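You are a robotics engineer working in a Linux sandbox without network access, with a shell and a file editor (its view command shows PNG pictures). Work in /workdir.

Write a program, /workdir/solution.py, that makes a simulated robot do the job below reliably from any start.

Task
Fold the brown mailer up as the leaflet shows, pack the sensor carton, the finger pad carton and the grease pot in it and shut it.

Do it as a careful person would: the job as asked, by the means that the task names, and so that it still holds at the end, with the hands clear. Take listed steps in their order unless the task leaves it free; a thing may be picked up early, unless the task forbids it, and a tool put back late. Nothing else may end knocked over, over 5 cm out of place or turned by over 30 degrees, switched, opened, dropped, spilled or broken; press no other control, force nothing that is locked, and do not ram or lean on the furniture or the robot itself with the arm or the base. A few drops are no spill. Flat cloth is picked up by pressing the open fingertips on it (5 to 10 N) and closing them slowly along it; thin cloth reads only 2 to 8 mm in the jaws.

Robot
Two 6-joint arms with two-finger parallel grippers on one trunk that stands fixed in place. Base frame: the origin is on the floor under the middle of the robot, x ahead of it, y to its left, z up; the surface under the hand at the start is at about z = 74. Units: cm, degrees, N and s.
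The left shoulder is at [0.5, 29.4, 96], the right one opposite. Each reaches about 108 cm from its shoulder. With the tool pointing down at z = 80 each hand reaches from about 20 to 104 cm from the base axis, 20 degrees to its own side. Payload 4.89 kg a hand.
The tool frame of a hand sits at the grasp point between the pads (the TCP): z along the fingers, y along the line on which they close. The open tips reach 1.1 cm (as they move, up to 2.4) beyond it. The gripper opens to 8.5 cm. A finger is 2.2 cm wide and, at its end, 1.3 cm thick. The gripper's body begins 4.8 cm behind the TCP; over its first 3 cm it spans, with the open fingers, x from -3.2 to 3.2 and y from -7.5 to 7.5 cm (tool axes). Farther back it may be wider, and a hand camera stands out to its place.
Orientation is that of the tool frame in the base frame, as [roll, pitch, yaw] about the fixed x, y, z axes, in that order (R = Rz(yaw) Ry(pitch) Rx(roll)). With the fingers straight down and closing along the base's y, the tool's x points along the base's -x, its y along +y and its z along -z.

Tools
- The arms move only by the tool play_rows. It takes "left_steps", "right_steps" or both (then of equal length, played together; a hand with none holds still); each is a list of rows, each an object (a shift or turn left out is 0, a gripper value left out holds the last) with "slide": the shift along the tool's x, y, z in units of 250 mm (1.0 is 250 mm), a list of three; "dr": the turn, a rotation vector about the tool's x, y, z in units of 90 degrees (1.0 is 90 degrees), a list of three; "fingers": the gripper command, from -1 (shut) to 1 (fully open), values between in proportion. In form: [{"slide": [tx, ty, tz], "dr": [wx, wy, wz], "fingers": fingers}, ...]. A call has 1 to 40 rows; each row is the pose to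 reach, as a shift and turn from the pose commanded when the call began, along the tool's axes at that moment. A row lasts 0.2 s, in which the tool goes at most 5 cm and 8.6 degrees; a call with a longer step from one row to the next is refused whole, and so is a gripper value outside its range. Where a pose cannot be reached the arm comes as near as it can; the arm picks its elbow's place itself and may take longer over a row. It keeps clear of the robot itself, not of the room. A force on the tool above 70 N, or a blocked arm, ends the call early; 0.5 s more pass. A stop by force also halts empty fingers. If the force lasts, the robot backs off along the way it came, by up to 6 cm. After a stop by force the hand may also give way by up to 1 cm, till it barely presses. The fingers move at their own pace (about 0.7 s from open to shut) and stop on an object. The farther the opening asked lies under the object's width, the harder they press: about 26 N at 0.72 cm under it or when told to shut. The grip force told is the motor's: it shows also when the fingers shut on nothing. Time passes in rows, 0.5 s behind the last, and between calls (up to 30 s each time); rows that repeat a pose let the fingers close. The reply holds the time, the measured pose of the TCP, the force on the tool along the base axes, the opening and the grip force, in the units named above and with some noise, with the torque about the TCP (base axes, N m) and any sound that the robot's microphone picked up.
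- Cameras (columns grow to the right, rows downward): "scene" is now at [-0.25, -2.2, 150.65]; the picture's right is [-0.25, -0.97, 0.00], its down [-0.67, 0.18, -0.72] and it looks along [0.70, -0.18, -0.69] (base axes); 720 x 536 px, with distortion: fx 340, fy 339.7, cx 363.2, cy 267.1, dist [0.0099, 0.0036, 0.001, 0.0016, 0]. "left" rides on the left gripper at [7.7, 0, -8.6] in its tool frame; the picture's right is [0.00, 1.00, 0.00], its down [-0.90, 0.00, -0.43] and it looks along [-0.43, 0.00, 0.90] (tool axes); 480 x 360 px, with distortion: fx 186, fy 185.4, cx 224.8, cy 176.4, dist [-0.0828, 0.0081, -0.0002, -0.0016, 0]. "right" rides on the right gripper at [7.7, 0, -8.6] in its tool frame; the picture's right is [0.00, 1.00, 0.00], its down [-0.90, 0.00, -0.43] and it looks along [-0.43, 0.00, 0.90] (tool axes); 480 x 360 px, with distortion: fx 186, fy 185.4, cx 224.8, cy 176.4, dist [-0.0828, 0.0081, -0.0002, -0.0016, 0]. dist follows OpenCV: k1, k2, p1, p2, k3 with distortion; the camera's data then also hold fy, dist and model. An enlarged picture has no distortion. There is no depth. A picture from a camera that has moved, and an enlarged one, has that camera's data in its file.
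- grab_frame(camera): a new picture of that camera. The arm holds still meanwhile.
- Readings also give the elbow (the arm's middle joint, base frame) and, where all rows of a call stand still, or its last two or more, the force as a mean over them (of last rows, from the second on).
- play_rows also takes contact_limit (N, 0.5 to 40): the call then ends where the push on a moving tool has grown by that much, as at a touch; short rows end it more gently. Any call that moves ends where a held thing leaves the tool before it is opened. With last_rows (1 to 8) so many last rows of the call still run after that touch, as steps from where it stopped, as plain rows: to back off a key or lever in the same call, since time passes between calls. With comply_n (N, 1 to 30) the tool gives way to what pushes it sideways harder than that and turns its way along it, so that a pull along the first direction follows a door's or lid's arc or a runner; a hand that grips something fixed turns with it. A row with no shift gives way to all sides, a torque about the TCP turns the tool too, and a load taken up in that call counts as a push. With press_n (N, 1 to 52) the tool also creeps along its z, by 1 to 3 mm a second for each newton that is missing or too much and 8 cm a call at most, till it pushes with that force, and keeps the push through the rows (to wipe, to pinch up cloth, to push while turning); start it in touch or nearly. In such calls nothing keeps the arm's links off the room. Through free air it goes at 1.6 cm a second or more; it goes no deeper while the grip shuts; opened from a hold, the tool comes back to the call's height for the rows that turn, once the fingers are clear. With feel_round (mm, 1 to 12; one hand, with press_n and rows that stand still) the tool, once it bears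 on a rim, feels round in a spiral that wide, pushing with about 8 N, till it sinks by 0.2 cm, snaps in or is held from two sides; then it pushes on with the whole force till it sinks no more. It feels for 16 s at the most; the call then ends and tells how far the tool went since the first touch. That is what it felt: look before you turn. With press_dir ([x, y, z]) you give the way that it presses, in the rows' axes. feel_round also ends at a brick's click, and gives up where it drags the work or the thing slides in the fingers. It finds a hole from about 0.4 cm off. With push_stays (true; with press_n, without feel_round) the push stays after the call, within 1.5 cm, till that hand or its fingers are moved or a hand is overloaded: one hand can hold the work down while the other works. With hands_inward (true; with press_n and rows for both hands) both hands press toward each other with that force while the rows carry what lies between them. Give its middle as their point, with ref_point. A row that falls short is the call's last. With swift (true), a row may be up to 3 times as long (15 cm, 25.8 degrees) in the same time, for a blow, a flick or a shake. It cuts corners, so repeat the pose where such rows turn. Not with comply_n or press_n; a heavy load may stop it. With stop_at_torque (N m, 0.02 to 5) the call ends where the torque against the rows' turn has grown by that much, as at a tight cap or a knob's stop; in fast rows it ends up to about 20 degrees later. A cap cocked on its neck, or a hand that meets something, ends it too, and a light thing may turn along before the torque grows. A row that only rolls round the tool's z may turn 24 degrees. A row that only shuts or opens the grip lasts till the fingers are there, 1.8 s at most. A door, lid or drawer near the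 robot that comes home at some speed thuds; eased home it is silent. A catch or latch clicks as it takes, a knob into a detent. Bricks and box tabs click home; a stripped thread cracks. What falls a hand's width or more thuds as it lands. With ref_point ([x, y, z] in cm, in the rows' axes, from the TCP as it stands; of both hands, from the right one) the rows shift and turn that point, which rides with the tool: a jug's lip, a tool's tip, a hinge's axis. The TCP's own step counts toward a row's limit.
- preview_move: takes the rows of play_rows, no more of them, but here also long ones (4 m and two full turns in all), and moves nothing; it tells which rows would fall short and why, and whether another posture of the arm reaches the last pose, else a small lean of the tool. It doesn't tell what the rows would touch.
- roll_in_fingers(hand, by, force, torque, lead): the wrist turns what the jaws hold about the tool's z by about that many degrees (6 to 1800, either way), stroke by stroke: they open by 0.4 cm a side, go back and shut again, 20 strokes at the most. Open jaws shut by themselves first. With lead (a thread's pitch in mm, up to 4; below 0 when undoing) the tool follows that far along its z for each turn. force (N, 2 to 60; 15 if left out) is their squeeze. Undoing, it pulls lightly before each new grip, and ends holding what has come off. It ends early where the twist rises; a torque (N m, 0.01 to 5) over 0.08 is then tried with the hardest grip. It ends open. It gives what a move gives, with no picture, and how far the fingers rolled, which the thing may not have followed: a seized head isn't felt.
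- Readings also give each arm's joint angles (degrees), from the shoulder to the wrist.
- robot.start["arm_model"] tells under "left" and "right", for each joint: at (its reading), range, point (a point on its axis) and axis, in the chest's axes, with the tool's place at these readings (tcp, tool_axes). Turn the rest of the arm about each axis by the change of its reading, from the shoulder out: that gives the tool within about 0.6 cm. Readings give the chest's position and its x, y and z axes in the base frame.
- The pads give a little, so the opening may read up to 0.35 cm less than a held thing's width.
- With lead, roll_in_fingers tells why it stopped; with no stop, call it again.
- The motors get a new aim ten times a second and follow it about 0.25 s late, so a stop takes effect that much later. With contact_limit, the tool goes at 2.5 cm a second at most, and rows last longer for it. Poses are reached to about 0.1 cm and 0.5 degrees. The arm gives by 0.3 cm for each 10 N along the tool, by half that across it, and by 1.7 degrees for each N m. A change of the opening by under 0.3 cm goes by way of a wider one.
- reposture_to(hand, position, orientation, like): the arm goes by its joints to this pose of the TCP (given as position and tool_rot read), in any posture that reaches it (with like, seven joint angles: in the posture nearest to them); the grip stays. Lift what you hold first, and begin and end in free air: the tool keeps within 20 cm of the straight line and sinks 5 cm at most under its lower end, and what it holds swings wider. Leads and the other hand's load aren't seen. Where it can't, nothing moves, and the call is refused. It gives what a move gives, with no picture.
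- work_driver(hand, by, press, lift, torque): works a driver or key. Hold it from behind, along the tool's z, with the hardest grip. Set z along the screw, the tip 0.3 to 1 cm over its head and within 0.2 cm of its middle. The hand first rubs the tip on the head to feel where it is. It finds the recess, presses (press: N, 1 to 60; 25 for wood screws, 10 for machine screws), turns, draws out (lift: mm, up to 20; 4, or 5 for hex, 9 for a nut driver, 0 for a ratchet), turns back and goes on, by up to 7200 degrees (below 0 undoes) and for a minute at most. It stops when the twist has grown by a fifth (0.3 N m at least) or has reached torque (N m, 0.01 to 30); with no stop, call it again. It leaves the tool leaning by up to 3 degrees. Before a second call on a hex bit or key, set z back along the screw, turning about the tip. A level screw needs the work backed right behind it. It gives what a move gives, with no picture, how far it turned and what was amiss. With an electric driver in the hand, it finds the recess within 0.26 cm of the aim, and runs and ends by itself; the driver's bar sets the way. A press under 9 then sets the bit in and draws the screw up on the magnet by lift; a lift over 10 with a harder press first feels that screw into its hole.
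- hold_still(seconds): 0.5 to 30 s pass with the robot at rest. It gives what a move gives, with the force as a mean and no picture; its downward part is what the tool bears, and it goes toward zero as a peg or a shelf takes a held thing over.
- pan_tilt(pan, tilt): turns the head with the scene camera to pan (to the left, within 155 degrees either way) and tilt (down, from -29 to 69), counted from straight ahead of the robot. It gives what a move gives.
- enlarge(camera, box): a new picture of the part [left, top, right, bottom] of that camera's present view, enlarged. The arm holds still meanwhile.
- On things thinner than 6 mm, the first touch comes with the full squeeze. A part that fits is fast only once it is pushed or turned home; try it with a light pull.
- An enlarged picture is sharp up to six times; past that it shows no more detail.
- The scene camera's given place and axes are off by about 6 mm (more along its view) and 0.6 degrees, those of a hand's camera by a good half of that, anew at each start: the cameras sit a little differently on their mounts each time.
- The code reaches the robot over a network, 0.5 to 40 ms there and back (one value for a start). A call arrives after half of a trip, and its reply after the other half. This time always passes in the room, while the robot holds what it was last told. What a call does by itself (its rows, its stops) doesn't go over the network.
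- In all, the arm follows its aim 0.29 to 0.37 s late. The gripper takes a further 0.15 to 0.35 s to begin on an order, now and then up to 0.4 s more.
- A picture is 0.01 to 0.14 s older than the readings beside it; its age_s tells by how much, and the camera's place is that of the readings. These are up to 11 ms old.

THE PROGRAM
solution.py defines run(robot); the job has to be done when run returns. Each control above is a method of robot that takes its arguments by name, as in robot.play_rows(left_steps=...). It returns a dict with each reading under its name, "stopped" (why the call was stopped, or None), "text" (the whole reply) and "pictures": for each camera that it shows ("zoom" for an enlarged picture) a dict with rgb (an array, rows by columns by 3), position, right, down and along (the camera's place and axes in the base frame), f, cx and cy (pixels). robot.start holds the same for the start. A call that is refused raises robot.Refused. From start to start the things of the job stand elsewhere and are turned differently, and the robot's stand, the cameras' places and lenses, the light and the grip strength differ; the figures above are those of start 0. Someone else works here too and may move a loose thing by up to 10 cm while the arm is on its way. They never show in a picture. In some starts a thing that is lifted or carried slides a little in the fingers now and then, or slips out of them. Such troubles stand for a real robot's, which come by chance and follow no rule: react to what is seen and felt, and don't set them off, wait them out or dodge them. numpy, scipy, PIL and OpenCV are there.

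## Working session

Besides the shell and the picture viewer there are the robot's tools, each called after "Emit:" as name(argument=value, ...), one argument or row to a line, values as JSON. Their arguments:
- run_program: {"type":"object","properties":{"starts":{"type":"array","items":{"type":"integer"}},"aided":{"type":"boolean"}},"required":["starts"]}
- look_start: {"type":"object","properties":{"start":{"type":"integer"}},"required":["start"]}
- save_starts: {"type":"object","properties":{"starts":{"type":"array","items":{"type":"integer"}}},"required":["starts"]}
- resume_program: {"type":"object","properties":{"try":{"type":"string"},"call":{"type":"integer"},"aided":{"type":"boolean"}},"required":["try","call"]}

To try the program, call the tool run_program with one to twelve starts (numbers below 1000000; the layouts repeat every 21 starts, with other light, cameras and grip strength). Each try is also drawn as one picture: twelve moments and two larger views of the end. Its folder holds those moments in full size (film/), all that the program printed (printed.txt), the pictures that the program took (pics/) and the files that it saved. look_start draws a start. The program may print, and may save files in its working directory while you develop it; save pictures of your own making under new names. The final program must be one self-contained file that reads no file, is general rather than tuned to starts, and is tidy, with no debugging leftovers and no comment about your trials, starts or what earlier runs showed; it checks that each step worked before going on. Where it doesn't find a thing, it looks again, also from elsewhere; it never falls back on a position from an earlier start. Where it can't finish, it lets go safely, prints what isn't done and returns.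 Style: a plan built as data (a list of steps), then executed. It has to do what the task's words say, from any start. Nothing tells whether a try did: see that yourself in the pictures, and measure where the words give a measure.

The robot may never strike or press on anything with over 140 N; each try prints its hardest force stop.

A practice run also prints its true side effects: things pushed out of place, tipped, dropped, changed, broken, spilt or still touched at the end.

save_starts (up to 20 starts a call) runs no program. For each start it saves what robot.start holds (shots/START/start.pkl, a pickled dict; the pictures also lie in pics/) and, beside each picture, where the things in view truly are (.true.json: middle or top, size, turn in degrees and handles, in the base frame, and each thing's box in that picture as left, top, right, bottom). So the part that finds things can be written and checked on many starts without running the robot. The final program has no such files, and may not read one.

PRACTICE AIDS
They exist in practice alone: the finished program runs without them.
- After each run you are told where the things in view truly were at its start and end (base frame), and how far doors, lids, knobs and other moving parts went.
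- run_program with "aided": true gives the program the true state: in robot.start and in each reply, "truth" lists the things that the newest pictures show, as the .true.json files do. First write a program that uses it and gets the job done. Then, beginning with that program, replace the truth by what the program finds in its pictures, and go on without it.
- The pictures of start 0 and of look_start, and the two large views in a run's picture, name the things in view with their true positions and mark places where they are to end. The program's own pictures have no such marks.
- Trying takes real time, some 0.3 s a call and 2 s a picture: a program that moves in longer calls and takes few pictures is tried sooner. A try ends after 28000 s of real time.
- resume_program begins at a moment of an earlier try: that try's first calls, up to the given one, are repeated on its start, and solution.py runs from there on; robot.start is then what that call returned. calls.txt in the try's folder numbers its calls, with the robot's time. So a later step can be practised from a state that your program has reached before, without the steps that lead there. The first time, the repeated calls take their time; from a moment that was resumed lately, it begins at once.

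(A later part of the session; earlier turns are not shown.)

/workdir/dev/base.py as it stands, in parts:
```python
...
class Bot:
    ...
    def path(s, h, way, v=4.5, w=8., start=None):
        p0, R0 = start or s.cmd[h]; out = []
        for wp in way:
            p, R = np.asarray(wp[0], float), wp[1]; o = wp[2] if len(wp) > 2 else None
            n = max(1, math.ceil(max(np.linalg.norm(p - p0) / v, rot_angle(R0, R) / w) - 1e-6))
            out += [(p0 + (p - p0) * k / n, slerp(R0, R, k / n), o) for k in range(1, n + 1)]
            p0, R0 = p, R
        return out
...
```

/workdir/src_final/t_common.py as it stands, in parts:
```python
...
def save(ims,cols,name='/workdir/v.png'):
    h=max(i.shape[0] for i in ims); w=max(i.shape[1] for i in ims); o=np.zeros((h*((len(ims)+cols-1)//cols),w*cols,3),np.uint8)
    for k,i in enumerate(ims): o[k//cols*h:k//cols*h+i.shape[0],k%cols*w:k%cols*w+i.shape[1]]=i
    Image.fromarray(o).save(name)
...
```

View /workdir/runs/063_start408/film.png

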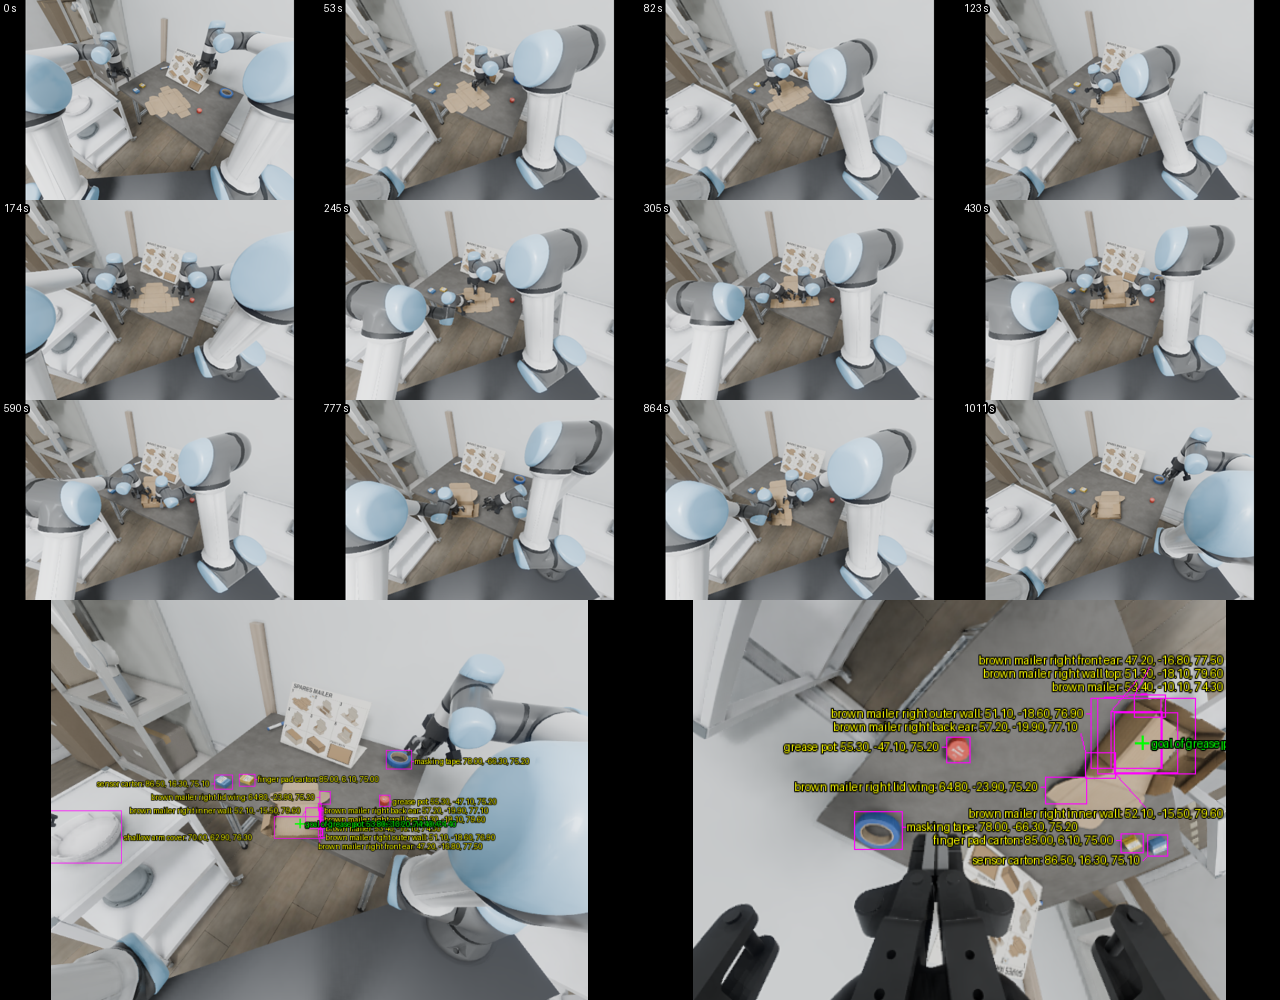

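```bash
cd /workdir; ls runs/063_start408 runs/063_start408/pics | head -150; cat runs/063_start408/printed.txt; wc -l runs/063_start408/calls.txt
```

```text
runs/063_start408:
calls.txt
film
film.png
pics
printed.txt
solution.py

runs/063_start408/pics:
000_left.json
000_left.png
000_right.json
000_right.png
000_scene.json
000_scene.png
002_right.json
002_right.png
003_left.json
003_left.png
006_scene.json
006_scene.png
007_zoom.json
007_zoom.png
010_zoom.json
010_zoom.png
020_zoom.json
020_zoom.png
023_zoom.json
023_zoom.png
033_zoom.json
033_zoom.png
034_zoom.json
034_zoom.png
038_zoom.json
038_zoom.png
039_zoom.json
039_zoom.png
049_zoom.json
049_zoom.png
050_zoom.json
050_zoom.png
054_zoom.json
054_zoom.png
055_zoom.json
055_zoom.png
065_zoom.json
065_zoom.png
066_zoom.json
066_zoom.png
070_zoom.json
070_zoom.png
080_zoom.json
080_zoom.png
085_right.json
085_right.png
089_right.json
089_right.png
092_right.json
092_right.png
095_left.json
095_left.png
096_zoom.json
096_zoom.png
103_left.json
103_left.png
139_zoom.json
139_zoom.png
146_left.json
146_left.png
167_zoom.json
167_zoom.png
173_left.json
173_left.png
187_zoom.json
187_zoom.png
193_right.json
193_right.png
207_zoom.json
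207_zoom.png
212_right.json
212_right.png
251_right.json
251_right.png
269_right.json
269_right.png
285_right.json
285_right.png
302_zoom.json
302_zoom.png
303_zoom.json
303_zoom.png
304_zoom.json
304_zoom.png
305_zoom.json
305_zoom.png
311_left.json
311_left.png
312_zoom.json
312_zoom.png
316_zoom.json
316_zoom.png
317_zoom.json
317_zoom.png
318_zoom.json
318_zoom.png
319_zoom.json
319_zoom.png
325_left.json
325_left.png
346_zoom.json
346_zoom.png
347_zoom.json
347_zoom.png
348_zoom.json
348_zoom.png
349_zoom.json
349_zoom.png
355_left.json
355_left.png
384_left.json
384_left.png
401_left.json
401_left.png
418_left.json
418_left.png
435_zoom.json
435_zoom.png
436_zoom.json
436_zoom.png
437_zoom.json
437_zoom.png
438_zoom.json
438_zoom.png
443_right.json
443_right.png
454_zoom.json
454_zoom.png
455_zoom.json
455_zoom.png
456_zoom.json
456_zoom.png
457_zoom.json
457_zoom.png
464_right.json
464_right.png
474_zoom.json
474_zoom.png
475_zoom.json
475_zoom.png
476_zoom.json
Trying to raise and crease the right side wall: the mailer has been moved.
Trying to raise and crease the right side wall: stopped in row 3 (right hand): the force on the tool passed its limit at 78 N (the readings are from after the stop); the commanded pose is now the measured one.
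Trying to see that both side walls hold: stopped in row 2 (left hand): the force on the tool passed its limit at 75 N (the readings are from after the stop); the commanded pose is now the measured one.
Trying to see that both side walls hold: stopped in row 3 (left hand): the force on the tool passed its limit at 76 N (the readings are from after the stop); the commanded pose is now the measured one.
Trying to see that both side walls hold: stopped in row 9 (right hand): the force on the tool passed its limit at 75 N (the readings are from after the stop); the commanded pose is now the measured one.
Trying to see that both side walls hold: the arms cannot take that way.
Not done: see that both side walls hold; pack the sensor carton at the right end; pack the finger pad carton at the left end; pack the grease pot between them; draw the items together; fold the lid's wings and tuck flap; shut the lid; square the front wall
456 runs/063_start408/calls.txt
```

```bash
cd /workdir; wc -l src/*.py; cat src/f_job.py
```

```text
   265 src/a_geom.py
   131 src/b_poses.py
   331 src/c_eyes.py
   211 src/d_rig.py
    16 src/e1.py
     8 src/e2.py
   174 src/e_plans.py
   896 src/f_job.py
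    61 src/g_run.py
    11 src/t1.py
    11 src/t10.py
     6 src/t11.py
     9 src/t12.py
    15 src/t13.py
    13 src/t14.py
    13 src/t15.py
    20 src/t16.py
    18 src/t17.py
    14 src/t18.py
    13 src/t19.py
    16 src/t2.py
    17 src/t20.py
     5 src/t21.py
     7 src/t22.py
    11 src/t23.py
     5 src/t24.py
    16 src/t25.py
     9 src/t26.py
    12 src/t27.py
     7 src/t28.py
     4 src/t29.py
     9 src/t3.py
     7 src/t30.py
     5 src/t31.py
     8 src/t32.py
     6 src/t33.py
    19 src/t34.py
     2 src/t35.py
    13 src/t36.py
    30 src/t37.py
    12 src/t38.py
    17 src/t39.py
    17 src/t4.py
    10 src/t40.py
     8 src/t41.py
    22 src/t42.py
     7 src/t5.py
    15 src/t6.py
    43 src/t7.py
    10 src/t8.py
    76 src/t9.py
    31 src/t_common.py
   129 src/x_debug.py
  2841 total

# ----------------------------------------------------------------------------------------------------------- the job

TRIES = 3
GOOD_FIT, FAIR_FIT = .68, .45
STRICTNESS = {'ear': (.7, .1), 'wing': (0., .7)}  # the least evidence for a crease, and how far another angle may lead
WHOLE_MAILER = np.array([(u, v, z) for u in (-23, 23) for v, z in ((-13, 0), (24, 0), (12, 18))], float)
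SIDE_WALL_SPRUNG = {'outer wall': 51, 'wall top': 48, 'inner wall': 64}
CLEAR_OF_FLAPS = np.array([(-7.1, -3.2), (7.1, 5.1)])  # the corners of the floor that the lid's flaps do not sweep
CARRY_HEIGHT = 6.6
LID_CREASES = ('back wall', 'lid', 'tuck flap')
RISING_LID = ((0, 0, 0), (0, 0, 45), (0, 0, 90), (32, 57, -8), (90, -36, 20))  # where these three may come to rest
CLOSING_LID = ((86, -36, 20), (88, -10, 20), (88, -20, 64), (88, 20, 64), (88, 54, 64), (90, 90, 90))
LID_SHUT = {'back wall': 90, 'lid': 90, 'tuck flap': 90}
LID_STANDING = {'back wall': 88, 'lid': -38, 'tuck flap': 20, 'left back ear': -41, 'right back ear': -41}


def cube(centre, half):
    return np.asarray(centre[:3]) + np.array(list(itertools.product((-half, half), (-half, half), (0, 3))))


def is_inside(place):
    """Whether a point of the mailer's frame lies over its floor."""
    return abs(place[0]) < 8 and abs(place[1]) < 4.6


class Job:
    """What is known of the mailer and the items, and the steps that change it."""

    def __init__(self, robot):
        self.rig = Rig(robot)
        self.frame = self.goal = self.table = self.view = None
        self.near, self.folds, self.grasps = RIGHT, {}, {}

    # Moves in the mailer's frame

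    def move(self, side, poses, speed=4.5, spin=8., hold=0):
        stopped = self.rig.move(side, [self.frame.place(pose) for pose in poses], speed, spin, hold)
        if stopped:
            raise Trouble(stopped)

    def travel(self, goals, height):
        goals = {side: within_reach(side, self.frame.place(pose), .5) for side, pose in goals.items()}
        self.rig.travel(goals, self.frame.z + height)

    def force(self, side):
        return self.rig.force(side) @ self.frame.axes

    def pinch(self, side, poses, speed=4.5, hold=3):
        """Moves through poses that shut the fingers on the card."""
        self.move(side, poses, speed, hold=hold)
        show(self, 'pinched')  #D
        if not self.rig.is_gripping(side):
            raise Trouble('the fingers missed the card')

    def hold_down(self, side, pose, height, force=42., preload=(0, 0, 0)):
        """Leaves a hand pressing on the card, and makes sure that the mailer is still where it was."""
        if not self.rig.is_pressing(side):
            self.travel({side: pose.shifted(UP * 1.3)}, height)
            self.rig.touch(side)
        self.rig.press(side, force, self.frame.axes @ preload)
        if not (self.is_in_place(self.rig.grab(NAMES[side])) or self.is_in_place(self.picture('scene'))):
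            raise Trouble('the mailer has been moved')

    def hold_rim(self, side, overhang=0.):
        self.hold_down(side, rim_holder(side, overhang), 9, 22.)

    def let_go(self):
        for side in NAMES:
            if self.rig.is_pressing(side):
                self.rig.let_go(side)

    def stand_back(self, height=9.):
        self.let_go()
        self.travel({side: aside(side) for side in NAMES}, height)

    def go_home(self, *sides):
        goals = {side: home(side) for side in sides}
        away = {side: goal for side, goal in goals.items() if np.linalg.norm(self.rig.aims[side].p - goal.p) > 1}
        if away:
            self.rig.travel(away, TABLE_HEIGHT + 22)

    def withdraw(self):
        """Puts a held item back, lets go of the card, and takes both hands up and away."""
        rig = self.rig
        for side in NAMES:
            rig.sync(side)
            if side in self.grasps:
                grasp = self.grasps.pop(side)
                if np.linalg.norm(grasp.p - rig.aims[side].p) > 1:
                    rig.travel({side: grasp.shifted(UP * 2.8)}, TABLE_HEIGHT + 19)
                    rig.move(side, [grasp], .4, contact_limit=4.)
            opening = rig.pose(side).opening
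            rig.aims[side] = rig.aims[side]._replace(opening=opening)
            if opening > .1 and not rig.is_pressing(side):
                rig.move(side, [rig.aims[side]._replace(opening=min(opening + 2.5, 8.5))], hold=4)
        for side in sorted(NAMES, key=lambda each: (rig.is_pressing(each), -rig.aims[each].opening)):
            if rig.aims[side].tip[2] < TABLE_HEIGHT + 18:
                rig.move(side, [rig.aims[side].backed(5)], 1.)
        self.go_home(*NAMES)

    def recover(self, creases):
        """Gets ready for another go at a step: looks afresh at the mailer and at the step's creases."""
        self.withdraw()
        if self.table is None:
            return
        self.find_mailer()
        if 'lid' in creases:
            self.recognise_lid(CLOSING_LID if 'tuck flap' in creases else RISING_LID)
        for crease in creases:
            if crease not in LID_CREASES:
                self.remeasure(crease)
        self.find_mailer(list(creases))
        if all(abs(angle) < 15 for angle in self.folds.values()):
            self.arrange()
        self.stand_back(20)

    # Looking

    def survey(self):
        """Finds the flat blank, the free part of the table and the items."""
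        rig = self.rig
        views = [rig.view(camera, picture) for camera, picture in rig.lenses.items()]
        self.go_home(*NAMES)
        views += [rig.grab(name) for name in NAMES.values()]
        for bearing in (0, 40, -40, None):
            frame = search_mailer(views, {}, Frame(70, 0, TABLE_HEIGHT, 0), 120, 180)
            fits = [fit_mailer([view], frame, {}) for view in views]
            if max(fit[2] for fit in fits) > .8:
                break
            if bearing is None:
                raise Trouble('the flat mailer is nowhere to be seen')
            views.append(rig.face([70 * cos(bearing), 70 * sin(bearing), TABLE_HEIGHT]))
        self.frame = max(fits, key=lambda fit: fit[2])[0]
        self.near = near_side(self.frame)
        rig.face([64, (self.frame.y - 22 * self.near) / 2, self.frame.z])
        views.append(rig.zoom('scene', cube(self.frame, 36)))
        top = map_table(views, self.frame)
        bare, region = top & ~footprint(self.frame, {}), distance_to(top) < 6
        sightings = {item: max((find_item(view, item, bare, self.frame.z, region) for view in views),
                               key=lambda sighting: sighting[0]) for item in ITEMS}
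        self.table = Table(top, {item: frame for item, (fit, frame) in sightings.items() if fit > GOOD_FIT})
        for item in ITEMS:
            if item not in self.table.items:
                self.look_for(item)
                self.table = Table(top, self.table.items)
        self.goal = choose_work_frame(self.table, self.frame)
        note('survey', self.goal, [round(float(s[0]), 2) for s in sightings.values()])  #D
        show(self, 'survey')  #D

    def picture(self, camera):
        return self.rig.zoom(camera, self.frame.point(WHOLE_MAILER))

    def is_in_place(self, view):
        frame, _, support = fit_mailer([view], self.frame, self.folds, reaches=(.8, .5, .3))
        show(self, f'held {support:.2f} {math.dist(frame[:2], self.frame[:2]):.2f}')  #D
        return support > .45 and math.dist(frame[:2], self.frame[:2]) < 1.2

    def find_mailer(self, loose=(), camera='scene'):
        """Measures where the mailer is, and the angles of some creases; searches round about if it has been moved."""
        self.view = self.picture(camera)
        frame, folds, support = fit_mailer([self.view], self.frame, self.folds, loose)
        for enough, radius, spin in ((.6, 14, 44), (.45, 40, 180)):
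            if support < enough:
                wide = self.rig.zoom('scene', cube(self.frame, 22 + radius))
                start = search_mailer([wide], self.folds, self.frame, radius, spin)
                frame, folds, support = max(fit_mailer([wide], start, self.folds, loose), (frame, folds, support),
                                            key=lambda fit: fit[2])
        if support < .4:
            raise Trouble('the mailer does not look as it should')
        self.frame, self.folds = frame, folds
        show(self, f'found {support:.2f} ' + ' '.join(f'{folds[n]:.0f}' for n in loose))  #D

    def find_blank(self, side):
        """Measures where the flat blank is with the camera of a hand over it, which errs less than the head's."""
        self.find_mailer(camera=NAMES[side])
        frame, _, support = fit_mailer([self.view], search_mailer([self.view], {}, self.frame, 5, 4), {})
        if support > .4:
            self.frame = frame
        show(self, f'found again {support:.2f}')  #D

    def evidence(self, crease):
        """How well the last view of the mailer bears out each angle of a crease."""
        angles = range(0 if PANELS[crease].parent == 'floor' else -50, 121, 5)
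        return {angle: crease_evidence(self.view, self.frame, self.folds, crease, angle) for angle in angles}

    def remeasure(self, crease):
        """Takes the angle of a crease that the last view's lines speak for, unless its silhouette is against it."""
        evidence = self.evidence(crease)

        def merit(angle):
            support = fit_mailer([self.view], self.frame, {**self.folds, crease: angle}, reaches=(.4,))[2]
            return evidence[angle] + 15 * support

        believed = min(evidence, key=lambda angle: abs(angle - self.folds.get(crease, 0.)))
        self.folds[crease] = max(believed, *sorted(evidence, key=evidence.get)[-6:], key=merit)

    def recognise_lid(self, postures):
        """Takes that posture of the back wall, the lid and the tuck flap which the last view speaks for."""
        card = card_map(self.view, self.table.bare, self.frame)
        fits = [fit_mailer([self.view], self.frame, {**self.folds, **dict(zip(LID_CREASES, angles))}, LID_CREASES)
                for angles in postures]
        note('   lid', *[f'{card_cover(self.view, card, *fit[:2]):.0f}/{fit[2]:.2f}' for fit in fits])  #D
        self.folds = max(fits, key=lambda fit: card_cover(self.view, card, *fit[:2]) + 90 * fit[2])[1]

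    def expect(self, angles):
        """Checks by sight that creases stand at their angles."""
        self.folds.update(angles)
        self.find_mailer(list(angles))
        for crease, wanted in angles.items():
            evidence = self.evidence(crease)
            score = max(evidence[angle] for angle in evidence if abs(angle - wanted) <= 18)
            note(f'   ex {crease} {max(evidence, key=evidence.get)} ' + '%.1f/%.1f' % tuple(max(s for a, s in evidence.items() if (abs(a - wanted) > 18) == far) for far in (False, True)))  #D
            least, slack = STRICTNESS.get(crease.split()[-1], (.7, .7))
            if score < max(least, max(evidence.values()) - slack):
                raise Trouble(f'the {crease} is not seen where it should stand')

    def calibrate(self):
        """Works out how the cameras really sit, from several views of the flat blank."""
        near, views = self.near, []
        self.travel({-near: aside(-near).shifted([-near * 12, 0, 6])}, 20)
        for u, v, z, camera in ((2, 6, 22, (near, 0)), (12, 2, 14, FRONT), (4, 6, 22, (-near, -.2))):
            self.travel({near: tip_at([near * u, v, z], attitude(camera))}, 14)
            self.rig.wait(.5)
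            views.append(self.rig.grab(NAMES[near]))
        self.stand_back()
        views += [self.rig.grab(NAMES[-near]), self.picture('scene')]
        cameras, faces = list(self.rig.mounts), mailer_faces({})

        def model(values):
            placed = Frame(*values[:2], self.frame.z, values[2])
            return [placed.point(face) for face in faces], dict(zip(cameras, values[3:].reshape(-1, 6)))

        spread = np.concatenate([[2, 2, 5], *(np.full(6, .8 if camera == 'scene' else .4) for camera in cameras)])
        values, support = fit_outline(views, [view.tone for view in views], model,
                                      [self.frame.x, self.frame.y, self.frame.yaw, *np.zeros(18)], spread,
                                      (2., 1.5, 1., .6, .4, .3, .2, .2))
        if support < .7:
            raise Trouble('the views of the blank do not agree')
        self.frame, self.rig.mounts = Frame(*values[:2], self.frame.z, values[2]), model(values)[1]
        show(self, f'calibrated {support:.2f} {np.round(values[3:], 2)}')  #D

    def sight(self, item, camera, centre, radius):
        """Looks for an item round a place, and notes where it is if it is seen."""
        view = self.rig.zoom(camera, cube(centre, radius + 4))
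        covered = footprint(self.frame, self.folds) | (behind_mailer(view, self.frame, self.folds) > 0)
        bare = self.table.bare & (self.table.room > 2) & (distance_to(covered) > 2)
        region = (np.linalg.norm(GRID - centre[:2], axis=2) < radius) & (self.table.inside > -3)
        fit, frame = find_item(view, item, bare, self.frame.z, region)
        sighted(self, item, camera, fit, frame)  #D
        seen_well = fit > GOOD_FIT or fit > FAIR_FIT and (math.dist(frame[:2], centre[:2]) < 2
                                                          or is_inside(self.frame.local(frame.origin)))
        if seen_well:
            self.table.items[item] = frame
        return seen_well

    def look_for(self, item):
        """Finds an item with the head's camera, or else with a hand's, from one place after another."""
        last = self.table.items.pop(item, None)
        self.go_home(*NAMES)
        if last and self.sight(item, 'scene', last, 15) or self.sight(item, 'scene', self.frame, 55):
            return
        spots = [self.frame.point([u, v, 0]) for u in (0, -30, 30, -52, 52) for v in (0, 22)]
        spots = [spot for spot in spots if on_grid(self.table.inside, [spot]) > -6]
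        for spot in [last.origin, *spots] if last else spots:
            side = min(NAMES, key=lambda each: np.linalg.norm(spot - arm_base(each)))
< truncated lines 321-662 >
...r over')  #D
            self.move(side, [behind_ear(side, end, 145), back, back.raised(7.5)], 1.2, hold=2)
        self.stand_back()

    def crease_side_wall(self, side):
        """Raises a side wall by its inner half and breaks the two creases of its top."""
        rig, out = self.rig, (side, 0)

        def finger(point):
            return outer_pad(side, point, 5, 5.)

        def on_inner(outer, inner, along=5.6, opening=0., up=.35):
            point = np.array([side * 9.08, -.5, CARD / 2]) + along * spoke(out, outer) + up * spoke(out, inner)
            return outer_pad(side, point, 90 - inner, opening)

        self.hold_down(-side, floor_holder(-side), 8, preload=(side * 4, 0, 0))
        self.travel({side: beyond_tab(side)}, 9)
        pivot = self.crease_flap(side, (side * 14.52, 0), out, 5.53, out)
        self.travel({side: finger(np.array([side * 20.8, -2.5, 2.]))}, 5)
        self.lift_flap(side, pivot - (0, 2.5, 0), out, 5.33, finger)
        self.move(side, [on_inner(0, 58, 5.7, 5, 3.6), on_inner(0, 66, 5.7, 4, 2.8)], .8, hold=1)
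        self.pinch(side, [on_inner(0, 66, 5.6, 3, 1.8)] + [on_inner(0, 66, 5.5, opening, 1.2) for opening in (2, 1, 0)],
                   .8, 4)
        up = ((15, 72), (30, 82), (45, 90), (60, 96), (75, 101), (86, 104))
        self.move(side, [on_inner(*angles) for angles in up], .8, hold=2)
        rig.wait(5)
        show(self, 'up')  #D
        self.pinch(side, [on_inner(outer, 106) for outer in (72, 58, 44)], .8, 1)
        touched = None
        for along in np.arange(5.4, 2.7, -.2):
            self.move(side, [on_inner(44, 106, along)], .5, hold=2)
            push, at = self.force(side) @ spoke(out, 44), self.frame.local(rig.pose(side).p) @ spoke(out, 44)
            if touched is None and push > 4:
                touched = at
            feel.append(f'{(touched or at) - at:.2f}/{push:.0f}')  #D
            if push > 40 or touched is not None and touched - at > np.interp(push, [18, 28], [.55, .75]):
                break
        note('   push', *feel); feel.clear()  #D
        if touched is None:
            raise Trouble('the side wall gave no resistance')
        rig.wait(4)
        show(self, f'compressed {along:.1f}')  #D
        self.move(side, [on_inner(47, 106, 5.2), on_inner(47, 106, 5.2, 3)], .5, hold=3)
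        self.move(side, [on_inner(47, 106, 5.2, 3, 7)], 2., hold=1)
        self.folds.update({f'{NAMES[side]} {name}': angle
                           for name, angle in (('outer wall', 45), ('wall top', 58), ('inner wall', -8))})
        rig.clicked = False
        show(self, 'off')  #D

    def roll_side_wall(self, side):
        """Rolls a creased side wall over the ears between the fingers and works its tab into the floor's slot.

        The tab rides on the floor till it drops in, so the fingers rise as they shut and then draw the wall down.
        """
        rig = self.rig
        self.travel({side: astride_wall(side, 3.4, 45, 4.5, 9)}, 11)
        self.move(side, [astride_wall(side, 3.4, 45, 4.5)], .8, hold=2)
        show(self, 'V')  #D
        for stage in ((3.2, 30, 4.3), (3., 15, 4.), (2.2, 0, 3.6), (1.2, 0, 3.2), (1., 0, 2.2)):
            self.move(side, [astride_wall(side, *stage)], .6, 5., hold=1)
        show(self, 'astride')  #D
        closing = [astride_wall(side, 1.3, 0, 1.6), astride_wall(side, 1.6, 0, 1.1), round_wall(side, 1.9, .7),
                   round_wall(side, 2.2, 0.)]
        self.move(side, closing, .15, hold=3)
        show(self, f'shut o{rig.pose(side).opening:.2f}')  #D
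        if not rig.clicked:
            self.move(side, [round_wall(side, 1.2, 0.)], .15, hold=2)
            show(self, f'down o{rig.pose(side).opening:.2f}')  #D
        self.move(side, [round_wall(side, 2., 3.)], .3, hold=3)
        self.move(side, [round_wall(side, 7., 3.)], 2.)
        show(self, 'open')  #D
        if not rig.clicked:
            self.move(side, [tip_at([side * 8.2, 0, 6.4], attitude(FRONT))], hold=4)
            self.move(side, [tip_at([side * 8.2, 0, 4.75], attitude(FRONT))], .2, hold=3)
            show(self, 'top')  #D

    def has_sprung(self, side):
        """Whether the last view of the mailer shows a side wall as it stands when its tab is free."""
        sprung = {f'{NAMES[side]} {name}': angle for name, angle in SIDE_WALL_SPRUNG.items()}
        return crease_evidence(self.view, self.frame, {**self.folds, **sprung}, *next(iter(sprung.items()))) > 2.5

    def lock_side_wall(self, side):
        """Rolls a side wall in till its tab clicks. A tab may also ease home unheard; then the wall stays upright."""
        rig = self.rig
        rig.clicked = rig.clicked and not self.has_sprung(side)
        for _ in range(TRIES):
            if not rig.clicked:
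                self.hold_down(-side, floor_holder(-side), 8, 22.)
                self.roll_side_wall(side)
        self.folds.update({f'{NAMES[side]} {name}': 90 for name in SIDE_WALL_SPRUNG})
        self.stand_back()
        if not rig.clicked:
            self.find_mailer()
            if self.has_sprung(side):
                raise Trouble("the side wall's tab does not hold")

    def check_side_walls(self):
        for side in filter(self.has_sprung, NAMES):
            self.lock_side_wall(side)
            self.expect({f'{NAMES[side]} outer wall': 90})
        self.folds.update(zip(LID_CREASES, CLOSING_LID[0]))

    # Packing

    def pack(self, item, u, end=None):
        """Puts an item in at u and, to make room for the fingers that bring the next, drags it on to an end."""
        self.put_in(item, u)
        self.stand_back(14)
        self.find_mailer()
        if end is None:
            self.see_inside(item, self.near)
        else:
            self.drag(item, (end, .4))

    def put_in(self, item, u):
        """Puts an item on the mailer's floor at u."""
        for tolerance in (1.5, 1.5, 1.5, 2., 2.5, 3., 3.5, 4., 4.):
            place = self.place_of(item)
            show(self, f'at {np.round(place[:2], 1)}')  #D
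            if math.dist(place[:2], (u, .4)) < tolerance:
                return
            side = self.pick(item, upright=True)
            if side is None and is_inside(self.place_of(item)):
                return
            if side is None:
                self.set_free(item)
                continue
            start, place = self.rig.aims[side], self.place_of(item)
            over, out = start.p[2] - self.frame.z + CARD + .05 + CARRY_HEIGHT, np.sign(place[0])
            above, before, *detours = (self.frame.place(Pose(np.array([*spot, over]), attitude(FRONT), 0.))
                                       for spot in ((u, .4), (u, -5), (out * 18, -1), (out * 23, 1), (out * 22, -9)))
            way = [start.shifted(UP * CARRY_HEIGHT)] if is_inside(place) else (
                self.clear_way(side, start, before, CARRY_HEIGHT, detours))
            if way is None:
                raise Trouble(f'there is no way to carry the {item.name}')
            self.carry(side, item, way + [above, above.shifted(-UP * CARRY_HEIGHT)])
        raise Trouble(f'the {item.name} does not stay in the mailer')

    def drag(self, item, goal):
        """Drags a packed item to a place under the fingertips of that end's hand; the other one holds the mailer."""
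        side = RIGHT if goal[0] > 0 else LEFT
        for force in (7., 7., 10., 14., None):
            self.see_inside(item, side)
            place = self.place_of(item)[:2]
            show(self, f'drag {np.round(place, 1)} to {np.round(goal, 1)}')  #D
            if math.dist(place, goal) < .5:
                break
            if force is None:
                raise Trouble(f'the {item.name} does not slide')
            self.hold_rim(-side, .4)
            over = tip_at([place[0] - side * 1.1, place[1], 4.9], attitude(FRONT))
            self.move(side, [over.raised(9)], hold=4)
            self.move(side, [over], 2.5, hold=1)
            self.rig.drag(side, self.frame.axes[:, :2] @ (goal - place), force)
            show(self, 'dragged')  #D
        self.stand_back(14)

    def see_inside(self, item, side):
        """Makes sure, with the camera of a hand over the mailer, that an item lies in it."""
        lookout = tip_at([side * 2, 1, 13], attitude(FRONT), 8.5)
        for _ in range(TRIES):
            if np.linalg.norm(self.rig.aims[side].p - self.frame.point(lookout.p)) > .5:
                self.travel({side: lookout}, 13)
            there = self.locate(item, side)
            if not is_inside(self.place_of(item)):
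                break
            if there:
                return
            self.go_home(-side)
        raise Trouble(f'the {item.name} is not seen in the mailer')

    def gather(self):
        """Sees that all items lie in the mailer, and draws them clear of where the lid's flaps come down."""
        for item in ITEMS:
            self.see_inside(item, self.near)
            show(self, f'lies {np.round(self.place_of(item)[:2], 1)}')  #D
        self.stand_back(14)
        for item in ITEMS:
            askew = 0. if item.round else self.where(item).yaw - self.frame.yaw
            half = abs(turn(UP, askew)[:2, :2]) @ (item.width / 2, item.length / 2)
            place = self.place_of(item)[:2]
            goal = np.clip(place, CLEAR_OF_FLAPS[0] + half, CLEAR_OF_FLAPS[1] - half)
            if math.dist(place, goal) > .5:
                self.drag(item, goal)

    # Shutting

    def hand_over(self, side):
        """This hand takes the upright lid from the other one."""
        ready = on_lid(side, 3.)
        self.move(side, [ready.backed(8).shifted([side * 6, 0, 0]), ready.backed(7.5), ready], 2., hold=1)
        self.pinch(side, [on_lid(side)], hold=4)
        self.move(-side, [on_lid(-side, 3.)], hold=3)
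        self.move(-side, [on_lid(-side, 3.).backed(7.5), on_lid(-side).backed(8).shifted([-side * 10, 0, 0])], 2.)

    def bend_wing(self, side):
        first, last = behind_wing(side, 0), behind_wing(side, 75)
        self.rig.move(side, [self.rig.aims[side].raised(self.frame.z + 10)], 3.)
        self.move(side, [first.shifted([side * du, dv, dz]) for du, dv, dz in ((5, -3, 2), (3.5, 1, 0), (0, 1, 0))], 3.,
                  hold=1)
        self.move(side, [behind_wing(side, angle) for angle in [*range(0, 136, 15), 151]], .8, hold=1)
        self.rig.wait(8)
        show(self, 'wing over')  #D
        back = [behind_wing(side, angle) for angle in (135, 115, 95)]
        self.move(side, [*back, last, last.shifted([side * 6, -2, 2])], 1.5, hold=1)

    def fold_lid_flaps(self):
        """Holds the lid upright with one hand while the other bends a wing, then bends the tuck flap."""
        side = self.near
        self.find_mailer()
        self.hold_rim(-side, .4)
        self.take_lid(side, 3., on_lid(side))
        self.let_go()
        for each in (-side, side):
            self.bend_wing(each)
            self.hand_over(each)
        self.folds.update({'lid': 0, 'tuck flap': 0, 'left lid wing': 88, 'right lid wing': 88})
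        self.hold_rim(-side, .5)
        self.move(side, [on_lid(side, .9)], hold=2)
        self.move(side, [on_tuck(side, 90, 0, .9)], .8, 5., hold=1)
        self.pinch(side, [on_tuck(side, 90, 0)])
        self.move(side, [on_tuck(side, 90 - 5 * k, 12 * k) for k in range(1, 11)], 1.5, hold=1)
        self.rig.wait(6)
        show(self, 'tuck over')  #D
        self.move(side, [on_tuck(side, 40 + 6 * k, 120 - 10 * k) for k in range(1, 6)], 1.5, hold=1)
        self.move(side, [on_tuck(side, 70, 70, 4.)], hold=3)
        self.move(side, [on_tuck(side, 70, 70, 4.).backed(6.2)], 1.5, hold=1)
        self.travel({side: aside(side)}, 22)
        self.let_go()

    def shut_lid(self):
        """Swings the lid down, squeezes the tuck flap so that it passes inside the front wall, and presses it home."""
        side, start = self.near, min(self.folds['back wall'] + self.folds['lid'], 140)

        def behind(lid, opening=8.4):
            return behind_lid(side, lid, np.interp(lid, [60, 110], [1.2, 3.]),
                              np.interp(lid, [110, 125, 143], [-5, -12, -20]), opening)

        def ease(poses, speed, spin, hold):
            self.move(side, poses, speed, spin, hold)
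            show(self, 'shutting')  #D
            if np.linalg.norm(self.force(side)) > 8:
                raise Trouble('the lid has caught on something')

        self.hold_rim(-side)
        self.travel({side: behind(start).shifted(spoke((0, 1), start - 90) * 1.5)}, 22)
        ease([behind(lid) for lid in np.linspace(start, max(start, 125), 9)], 1.5, 8., 1)
        ease([behind(143)], 1., 8., 1)
        ease([behind(143, opening) for opening in (7.5, 6.5, 5.7, 5.2)], 1., 8., 3)
        for lid, tuck, down in ((143, 64, 3.2), (143, 80, 2.9), (143, 98, 2.6), (144, 116, 2.3), (152, 116, 2.2),
                                (160, 114, 1.9), (165, 109, 1.7)):
            ease([across_corner(side, lid, tuck, 3., down)], .4, 4., 2)
        for lid, lean in ((167, 20), (171, 5), (176, -8), (180, -10)):
            ease([behind_lid(side, lid, 2.5, lean, 4.5)], .5, 5., 2)
        self.rig.move(side, [self.rig.aims[side].shifted(-UP)], .1, contact_limit=3.)
        show(self, 'shutting home')  #D
        self.rig.wait(8)
        self.rig.let_go(side)
        self.stand_back(12)

    def expect_shut(self, angles):
        """Looks at the lid from one side, since the head sees a lid that is ajar within the outline of a shut one."""
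        self.folds.update(angles)
        self.find_mailer()
        side = max(NAMES, key=lambda each: on_grid(self.table.room, [self.frame.point([-each * 22, 0, 0])]))
        self.travel({side: tip_at([side * 13, 2, 13], attitude(FRONT, 25, [side, 0]))}, 14)
        view = self.rig.grab(NAMES[side])
        self.stand_back(14)
        card = card_map(view, self.table.bare, self.frame)
        covers = {lid: card_cover(view, card, self.frame, {**self.folds, 'lid': lid}) for lid in range(30, 91, 5)}
        frame = fit_mailer([view], self.frame, self.folds)[0]
        ajar, shut = (crease_evidence(view, frame, self.folds, 'lid', lid) for lid in (78, 86))
        note('   covers', side, *[f'{c:.0f}' for c in covers.values()], f'lines {ajar:.1f} {shut:.1f}')  #D
        if max(covers.values()) > covers[90] + 12 or ajar > shut - 1:
            raise Trouble('the lid does not stay down')

    def square_front(self):
        """Pushes the front wall upright again, which the tuck flap has bent outward on its way in."""
        side = self.near
        self.hold_rim(-side)
        ready, home_in = (pushing(np.array([side * 3, v, 3.8]), (0, -1, 0), attitude(FRONT)) for v in (-7., -5.))
        self.travel({side: ready}, 9)
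        show(self, 'ready')  #D
        self.rig.move(side, [self.frame.place(home_in)], .15, hold=8)
        show(self, 'squared')  #D
        self.rig.wait(3)
        self.move(side, [ready], .5, hold=1)
        show(self, 'off')  #D
        self.stand_back(12)
```

```bash
cd /workdir; sed -n 318,480p src/f_job.py
```

```text
            ready = side == watching and len(stepped(rig.aims[side], [above], 3., 45.)) == 1
            if not ready:
                self.go_home(-side)
                rig.travel({side: above._replace(opening=8.5)}, self.frame.z + 19)
            if ready or hidden:
                rig.move(side, [above, pose.backed(3.2)], 3., hold=1)
                if not rig.move(side, [pose], .5, contact_limit=6.):
                    rig.move(side, [pose._replace(opening=0.)], hold=6)
                    grip = rig.pose(side).opening
                    show(self, f'gripped {grip:.2f}')  #D
                    if grip > item.width - .6 or abs(grip - item.height) < .4:
                        self.grasps[side] = rig.aims[side]
                        return side
                rig.move(side, [rig.aims[side]._replace(opening=pose.opening)], hold=4)
                rig.move(side, [above], 3., hold=2)
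                aimed_at = None
            watching = side if self.locate(item, side) else None
            hidden = not watching and math.dist(self.where(item)[:2], frame[:2]) < 1
        raise Trouble(f'the {item.name} could not be gripped')

    def carry(self, side, item, poses):
        """Carries the held item through poses, sets it down at the last, and looks where it has ended up."""
        rig, frame = self.rig, self.table.items[item]
        poses = [pose._replace(opening=0.) for pose in poses]
        stopped = rig.move(side, [*poses[:-1], poses[-1].shifted(UP * 2.8)], 3.5, hold=1, carrying=True)
        if rig.has_load(side):
            if stopped:
                raise Trouble(stopped)
            rig.move(side, [poses[-1]], .4, hold=1, carrying=True, contact_limit=4.)
            show(self, f'set down {rig.pose(side).opening:.2f} {rig.aims[side].p[2] - poses[-1].p[2]:.2f}')  #D
        else:
            print(f'The {item.name} has slipped from the fingers.')
            note('SLIP', item.name)  #D
        del self.grasps[side]
        hand = rig.aims[side]._replace(opening=max(rig.pose(side).opening, item.width) + .6)
        rig.move(side, [hand], hold=5)
        clear, above = (lifted(side, hand, self.frame.z + height) for height in (8, 13))
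        rig.move(side, [clear, above._replace(opening=8.5)], 3., hold=3)
        self.table.items[item] = Frame(*hand.p[:2], frame.z, frame.yaw)
        self.locate(item, side)

    def clear_way(self, side, start, end, lift, detours=()):
        """A low way for a hand with an item that stays over the table, clear of the mailer and of what stands there."""
        card, ways = np.vstack([self.obstacles(), arm_balls(-side, self.rig.aims[-side])]), []
        routes = [(lift, [])] + [(lift, [pose]) for pose in detours] + [(12., []), (19., [])]
        for first, (height, via) in itertools.product((start, start.backed(6)), routes):
            corners = [lifted(side, pose, start.tip[2] + height) for pose in (first, *via, end)]
            across = [pose for a, b in zip(corners, corners[1:]) for pose in crossing(side, a, b)]
            way = [first, corners[0], *across, end]
            rows, rising = stepped(start, way, 3.), len(stepped(start, way[:2], 3.))
            loads = np.array([[*row.tip + UP * 2.6, 3.4] for row in rows])
            if (reachable(side, rows, .2) and gap(loads[rising - 1:], card) > 0
                    and all(gap(arm_balls(side, row), card) > 0 for row in rows)):
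                cost = (2 * shortfall(self.table.headroom(loads[len(rows) // 4:], self.frame.z), 0.)
                        + shortfall(on_grid(self.table.inside, loads).min(), 5.) + .5 * (height - lift))
                if cost == 0:
                    return way
                ways.append((cost, way))
        return min(ways, key=lambda each: each[0])[1] if ways else None

    def park(self, item, taken):
        """Sets an item down away from the taken cells, where an upright hand reaches it; gives if it got there."""
        side = self.pick(item)
        if side is None:
            raise Trouble(f'the {item.name} is out of reach')
        start, frame = self.rig.aims[side], self.table.items[item]
        spot = np.append(choose_parking(item, self.table, side, taken), frame.z)
        for spin in (0, 30, -30, 60, -60, 90, -90):
            R = turn(UP, spin)
            way = self.clear_way(side, start, Pose(spot + R @ (start.p - frame.origin), R @ start.R, 0.), 4.)
            if way:
                self.carry(side, item, way)
                return math.dist(self.where(item)[:2], spot[:2]) < 2.5
        raise Trouble(f'there is no way to move the {item.name}')

    def set_free(self, item):
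        """Gets an item to where an upright hand can take it: from close by the mailer it is dragged, else carried."""
        taken = footprint(self.frame, self.folds)
        near = on_grid(distance_to(taken), [self.where(item)]) < 6
        choice = near and choose_drag(item, self.where(item), self.table, taken, self.obstacles(item))
        if not choice:
            self.park(item, distance_to(taken) < 4)
            return
        side, pose, shift = choice
        self.go_home(-side)
        self.rig.travel({side: pose.shifted(UP * 4.5)}, self.frame.z + 22)
        self.rig.drag(side, shift, 8.)
        show(self, f'set free {np.round(shift @ self.frame.axes, 1)}')  #D
        self.rig.move(side, [lifted(side, self.rig.aims[side], self.frame.z + 13)._replace(opening=0.)], 3.)
        self.look_for(item)

    def arrange(self):
        """Moves the items that are in the way, and slides the blank to where it will be folded."""
        parked = []
        for _ in range(4 * TRIES):
            there = math.dist(self.frame[:2], self.goal[:2]) < 1.2 and abs(wrap(self.frame.yaw - self.goal.yaw)) < 3
            path, side, pose = ([self.frame], None, None) if there else choose_slide(self.table, self.frame, self.goal)
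            taken = distance_to(footprint(self.goal, {})) < 4.5
            taken |= np.any([footprint(frame, {}) for frame in path], 0)
            to_move = [item for item in ITEMS
                       if on_grid(distance_to(taken), [self.where(item)]) < (1 if item in parked else 5)]
            if to_move:
                if self.park(to_move[0], taken):
                    parked.append(to_move[0])
            elif there:
                return
            else:
                self.slide(side, pose, path)
        raise Trouble('the blank does not stay where it can be folded')

    def bring_near(self):
        """Moves those items that could not be taken upright once the lid stands in the way."""
        for item in ITEMS:
            for _ in range(TRIES):
                if (choose_grasp(item, self.where(item), self.table, self.obstacles(item, LID_STANDING), True)
                        or self.park(item, distance_to(footprint(self.frame, {})) < 4.5)):
                    break
        self.arrange()

    def slide(self, side, pose, path):
        """Drags the blank along a path of frames under the fingertips, unless it has been moved meanwhile."""
        rig, planned = self.rig, self.frame
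        self.go_home(-side)
        self.travel({side: pose.raised(14)}, 20)
        self.find_blank(side)
        if math.dist(planned[:2], self.frame[:2]) > 2.5 or abs(wrap(planned.yaw - self.frame.yaw)) > 5:
            return
        self.move(side, [pose.shifted(UP * 1.2)], 3., hold=1)
        rig.touch(side)
        options = rig.pressing(side, 20.)
        rig.move(side, [rig.aims[side]], hold=3, **options)
        depth = rig.aims[side].p[2] - self.frame.place(pose).p[2]
        rig.move(side, [frame.place(pose).shifted(UP * depth) for frame in path], 1.2, 5., hold=1, **options)
        self.frame = min(path, key=lambda frame: np.linalg.norm(frame.point(pose.p) - rig.aims[side].p))
        rig.let_go(side)
        show(self, 'slid')  #D
        self.move(side, [pose.raised(20)], hold=2)
        self.find_blank(side)

    # Folding

    def feel_edge(self, side, level, beyond):
        """Skims a finger over the table toward a flat flap's edge; gives how far out of place that is, or None.

        beyond gives the hand's pose for a distance beyond the edge and a height.
        """
        self.move(side, [beyond(.9, .5)], 1.5, hold=2)
        self.rig.sync(side)
        height = .03
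        for distance in (.7, .45, *np.arange(-.25, -1.3, -.2)):
            self.move(side, [beyond(distance, height)], .3, hold=2)
            force = self.force(side)
            clearance = self.rig.pose(side).p[2] - self.frame.place(beyond(0, 0)).p[2]
            feel.append(f'{clearance:.2f}/{force[2]:.0f}')  #D
            if distance < 0 and force @ level > 3:
                return distance + force @ level / 30
            height = max(-.25, height + (force[2] / 40 if force[2] > 1.5 else .02 - clearance))
        return None

    def crease_flap(self, side, hinge, out, length, camera=FRONT):
        """Bends a flat flap by friction on its edge, so that it stays ajar; gives its crease's place as felt."""
        hinge, level = np.array([*hinge, 0.]), spoke(out, 0)
```

```bash
cd /workdir; sed -n 225,260p src/f_job.py | head -5; sed -n 480,665p src/f_job.py | head -190 | cut -c1-160 | sed -n 1,5p; cat src/g_run.py; cut -c1-200 runs/063_start408/calls.txt | sed -n 215,345p
```

```text
            views.append(self.rig.grab(NAMES[near]))
        self.stand_back()
        views += [self.rig.grab(NAMES[-near]), self.picture('scene')]
        cameras, faces = list(self.rig.mounts), mailer_faces({})


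        def finger(point):
            return pushing(point, level, attitude(camera))

        def beyond(distance, height):


# ---------------------------------------------------------------------------------------------------------- the plan

Step = namedtuple('Step', 'name action arguments creases check', defaults=[(), {}, Job.expect])
PLAN = [
    Step('find the mailer and the items', Job.survey),
    Step('slide the blank to where both hands reach it', Job.arrange),
    Step('bring the far items near', Job.bring_near),
    Step('check the cameras against the blank', Job.calibrate),
    Step('raise the back wall', Job.raise_back_wall, (), {'back wall': 88, 'lid': -38}),
    Step('raise the front wall', Job.raise_front_wall, (), {'front wall': 90}),
    Step('fold the right ears in', Job.fold_ears, (RIGHT,), {'right front ear': 90, 'right back ear': 90}),
    Step('fold the left ears in', Job.fold_ears, (LEFT,), {'left front ear': 90, 'left back ear': 90}),
    Step('raise and crease the left side wall', Job.crease_side_wall, (LEFT,)),
    Step('lock the left side wall', Job.lock_side_wall, (LEFT,), {'left outer wall': 90}),
    Step('raise and crease the right side wall', Job.crease_side_wall, (RIGHT,)),
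    Step('lock the right side wall', Job.lock_side_wall, (RIGHT,), {'right outer wall': 90}),
    Step('see that both side walls hold', Job.check_side_walls),
    Step('pack the sensor carton at the right end', Job.pack, (SENSOR, 2.4, 6.1)),
    Step('pack the finger pad carton at the left end', Job.pack, (FINGER_PADS, -2.4, -6.3)),
    Step('pack the grease pot between them', Job.pack, (POT, -.2)),
    Step('draw the items together', Job.gather),
    Step("fold the lid's wings and tuck flap", Job.fold_lid_flaps, (),
         {'lid': -22, 'tuck flap': 64, 'left lid wing': 88, 'right lid wing': 88}),
    Step('shut the lid', Job.shut_lid, (), LID_SHUT, Job.expect_shut),
    Step('square the front wall', Job.square_front, (), LID_SHUT, Job.expect_shut),
]


def perform(job, step):
    """Does a step and checks its creases, with a fresh look and another go after trouble; gives whether it worked."""
    for attempt in range(TRIES + 1):
        try:
            if attempt:
                job.recover(step.creases)
            step.action(job, *step.arguments)
            if step.creases:
                step.check(job, step.creases)
            return True
        except (Trouble, ValueError, cv2.error) as trouble:
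            failed(job, trouble)  #D
            print(f'Trying to {step.name}: {trouble}.')
    return False


def run(robot):
    robot.start.setdefault('pictures', {})  #D
    job = Job(robot)
    for index, step in enumerate(PLAN):
        if skip(job, index, step): continue  #D
        if not perform(job, step):
            print('Not done:', '; '.join(each.name for each in PLAN[index:]))
            break
    else:
        print('The mailer is folded, packed and shut.')
    try:
        job.withdraw()
    except Trouble as trouble:
        print(f'The hands could not go all the way back: {trouble}.')
    ended(job)  #D
215 528.6 s play_rows
216 530.6 s play_rows
217 532.4 s play_rows
218 533.4 s play_rows
219 536.8 s play_rows
220 539.2 s play_rows
221 541.0 s play_rows
222 542.2 s play_rows
223 543.8 s play_rows
224 545.4 s play_rows
225 547.4 s play_rows
226 549.0 s play_rows
227 550.4 s play_rows
228 550.4 s grab_frame
229 553.6 s play_rows
230 557.1 s play_rows
231 559.0 s play_rows
232 560.5 s play_rows
233 561.9 s play_rows
234 563.6 s play_rows
235 565.2 s play_rows
236 568.6 s play_rows
237 571.1 s play_rows
238 572.9 s play_rows
239 574.0 s play_rows
240 575.7 s play_rows
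241 578.7 s play_rows
242 580.3 s play_rows
243 580.3 s grab_frame
244 583.5 s play_rows
245 586.9 s play_rows
246 588.9 s play_rows
247 590.3 s play_rows
248 591.7 s play_rows
249 592.9 s play_rows
250 593.9 s play_rows
251 597.3 s play_rows
252 599.7 s play_rows
253 601.5 s play_rows
254 602.8 s play_rows
255 604.4 s play_rows
256 607.4 s play_rows
257 609.6 s play_rows
258 612.9 s play_rows
259 612.9 s enlarge
260 613.4 s enlarge
261 615.5 s enlarge
262 616.1 s enlarge
263 621.7 s play_rows
264 622.8 s play_rows
265 625.0 s play_rows
266 626.8 s play_rows
267 626.8 s grab_frame
268 627.0 s enlarge
269 629.8 s play_rows
270 631.4 s play_rows
271 636.8 s play_rows
272 636.8 s enlarge
273 637.2 s enlarge
274 638.9 s enlarge
275 639.3 s enlarge
276 644.9 s play_rows
277 647.3 s play_rows
278 650.0 s play_rows
279 652.2 s play_rows
280 654.0 s play_rows
281 654.0 s grab_frame
282 659.0 s play_rows
283 660.4 s play_rows
284 661.8 s play_rows
285 663.0 s play_rows
286 664.6 s play_rows
287 665.8 s play_rows
288 667.0 s play_rows
289 670.4 s play_rows
290 672.4 s play_rows
291 676.4 s play_rows
292 677.6 s play_rows
293 680.9 s play_rows
294 683.5 s play_rows
295 684.7 s play_rows
296 688.1 s play_rows
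297 689.7 s play_rows
298 691.3 s play_rows
299 695.9 s play_rows
300 695.9 s enlarge
301 696.6 s enlarge
302 699.2 s enlarge
303 699.9 s enlarge
304 706.1 s play_rows
305 708.5 s play_rows
306 711.5 s play_rows
307 713.7 s play_rows
308 715.5 s play_rows
309 715.5 s grab_frame
310 720.6 s play_rows
311 721.8 s play_rows
312 723.2 s play_rows
313 724.4 s play_rows
314 726.0 s play_rows
315 727.2 s play_rows
316 728.4 s play_rows
317 729.6 s play_rows
318 730.8 s play_rows
319 732.0 s play_rows
320 736.0 s play_rows
321 737.2 s play_rows
322 740.5 s play_rows
323 742.5 s play_rows
324 744.9 s play_rows
325 749.2 s play_rows
326 754.7 s hold_still
327 756.7 s play_rows
328 757.9 s play_rows
329 759.1 s play_rows
330 760.3 s play_rows
331 761.4 s play_rows
332 766.0 s hold_still
333 768.2 s play_rows
334 769.8 s play_rows
335 771.4 s play_rows
336 773.2 s play_rows
337 773.2 s grab_frame
338 776.5 s play_rows
339 779.7 s play_rows
340 781.1 s play_rows
341 783.1 s play_rows
342 784.5 s play_rows
343 785.7 s play_rows
344 786.7 s play_rows
345 790.1 s play_rows
```

```bash
cd /workdir; cat mont.py; ls runs/063_start408/film; python3 - <<'EOF'
from PIL import Image, ImageDraw
import glob,os
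fs=sorted(glob.glob('runs/063_start408/pics/*.png'))
fs=[f for f in fs if 205<=int(os.path.basename(f)[:3])<=360]
print(len(fs))
W,H=400,300
im=Image.new('RGB',(W*5,H*((len(fs)+4)//5)))
for i,f in enumerate(fs):
    a=Image.open(f).convert('RGB'); a.thumbnail((W,H)); 
    ImageDraw.Draw(a).text((4,4),os.path.basename(f),fill=(255,0,0))
    im.paste(a,((i%5)*W,(i//5)*H))
im.save('m0.png')
EOF
```

```text
import sys
from PIL import Image, ImageDraw
# usage: mont.py out cols width files...
out,cols,w=sys.argv[1],int(sys.argv[2]),int(sys.argv[3]); fs=sys.argv[4:]
ims=[Image.open(f).convert('RGB') for f in fs]
h=max(int(i.size[1]*w/i.size[0]) for i in ims)
o=Image.new('RGB',(w*cols,h*((len(ims)+cols-1)//cols)))
for k,(i,f) in enumerate(zip(ims,fs)):
    i=i.resize((w,int(i.size[1]*w/i.size[0])),Image.LANCZOS); ImageDraw.Draw(i).text((3,3),f.split('/')[-1][:-4],fill=(255,255,0))
    o.paste(i,((k%cols)*w,(k//cols)*h))
o.save(out)
00_0s.png
01_53s.png
02_82s.png
03_123s.png
04_174s.png
05_245s.png
06_305s.png
07_430s.png
08_590s.png
09_777s.png
10_864s.png
11_1011s.png
21
```

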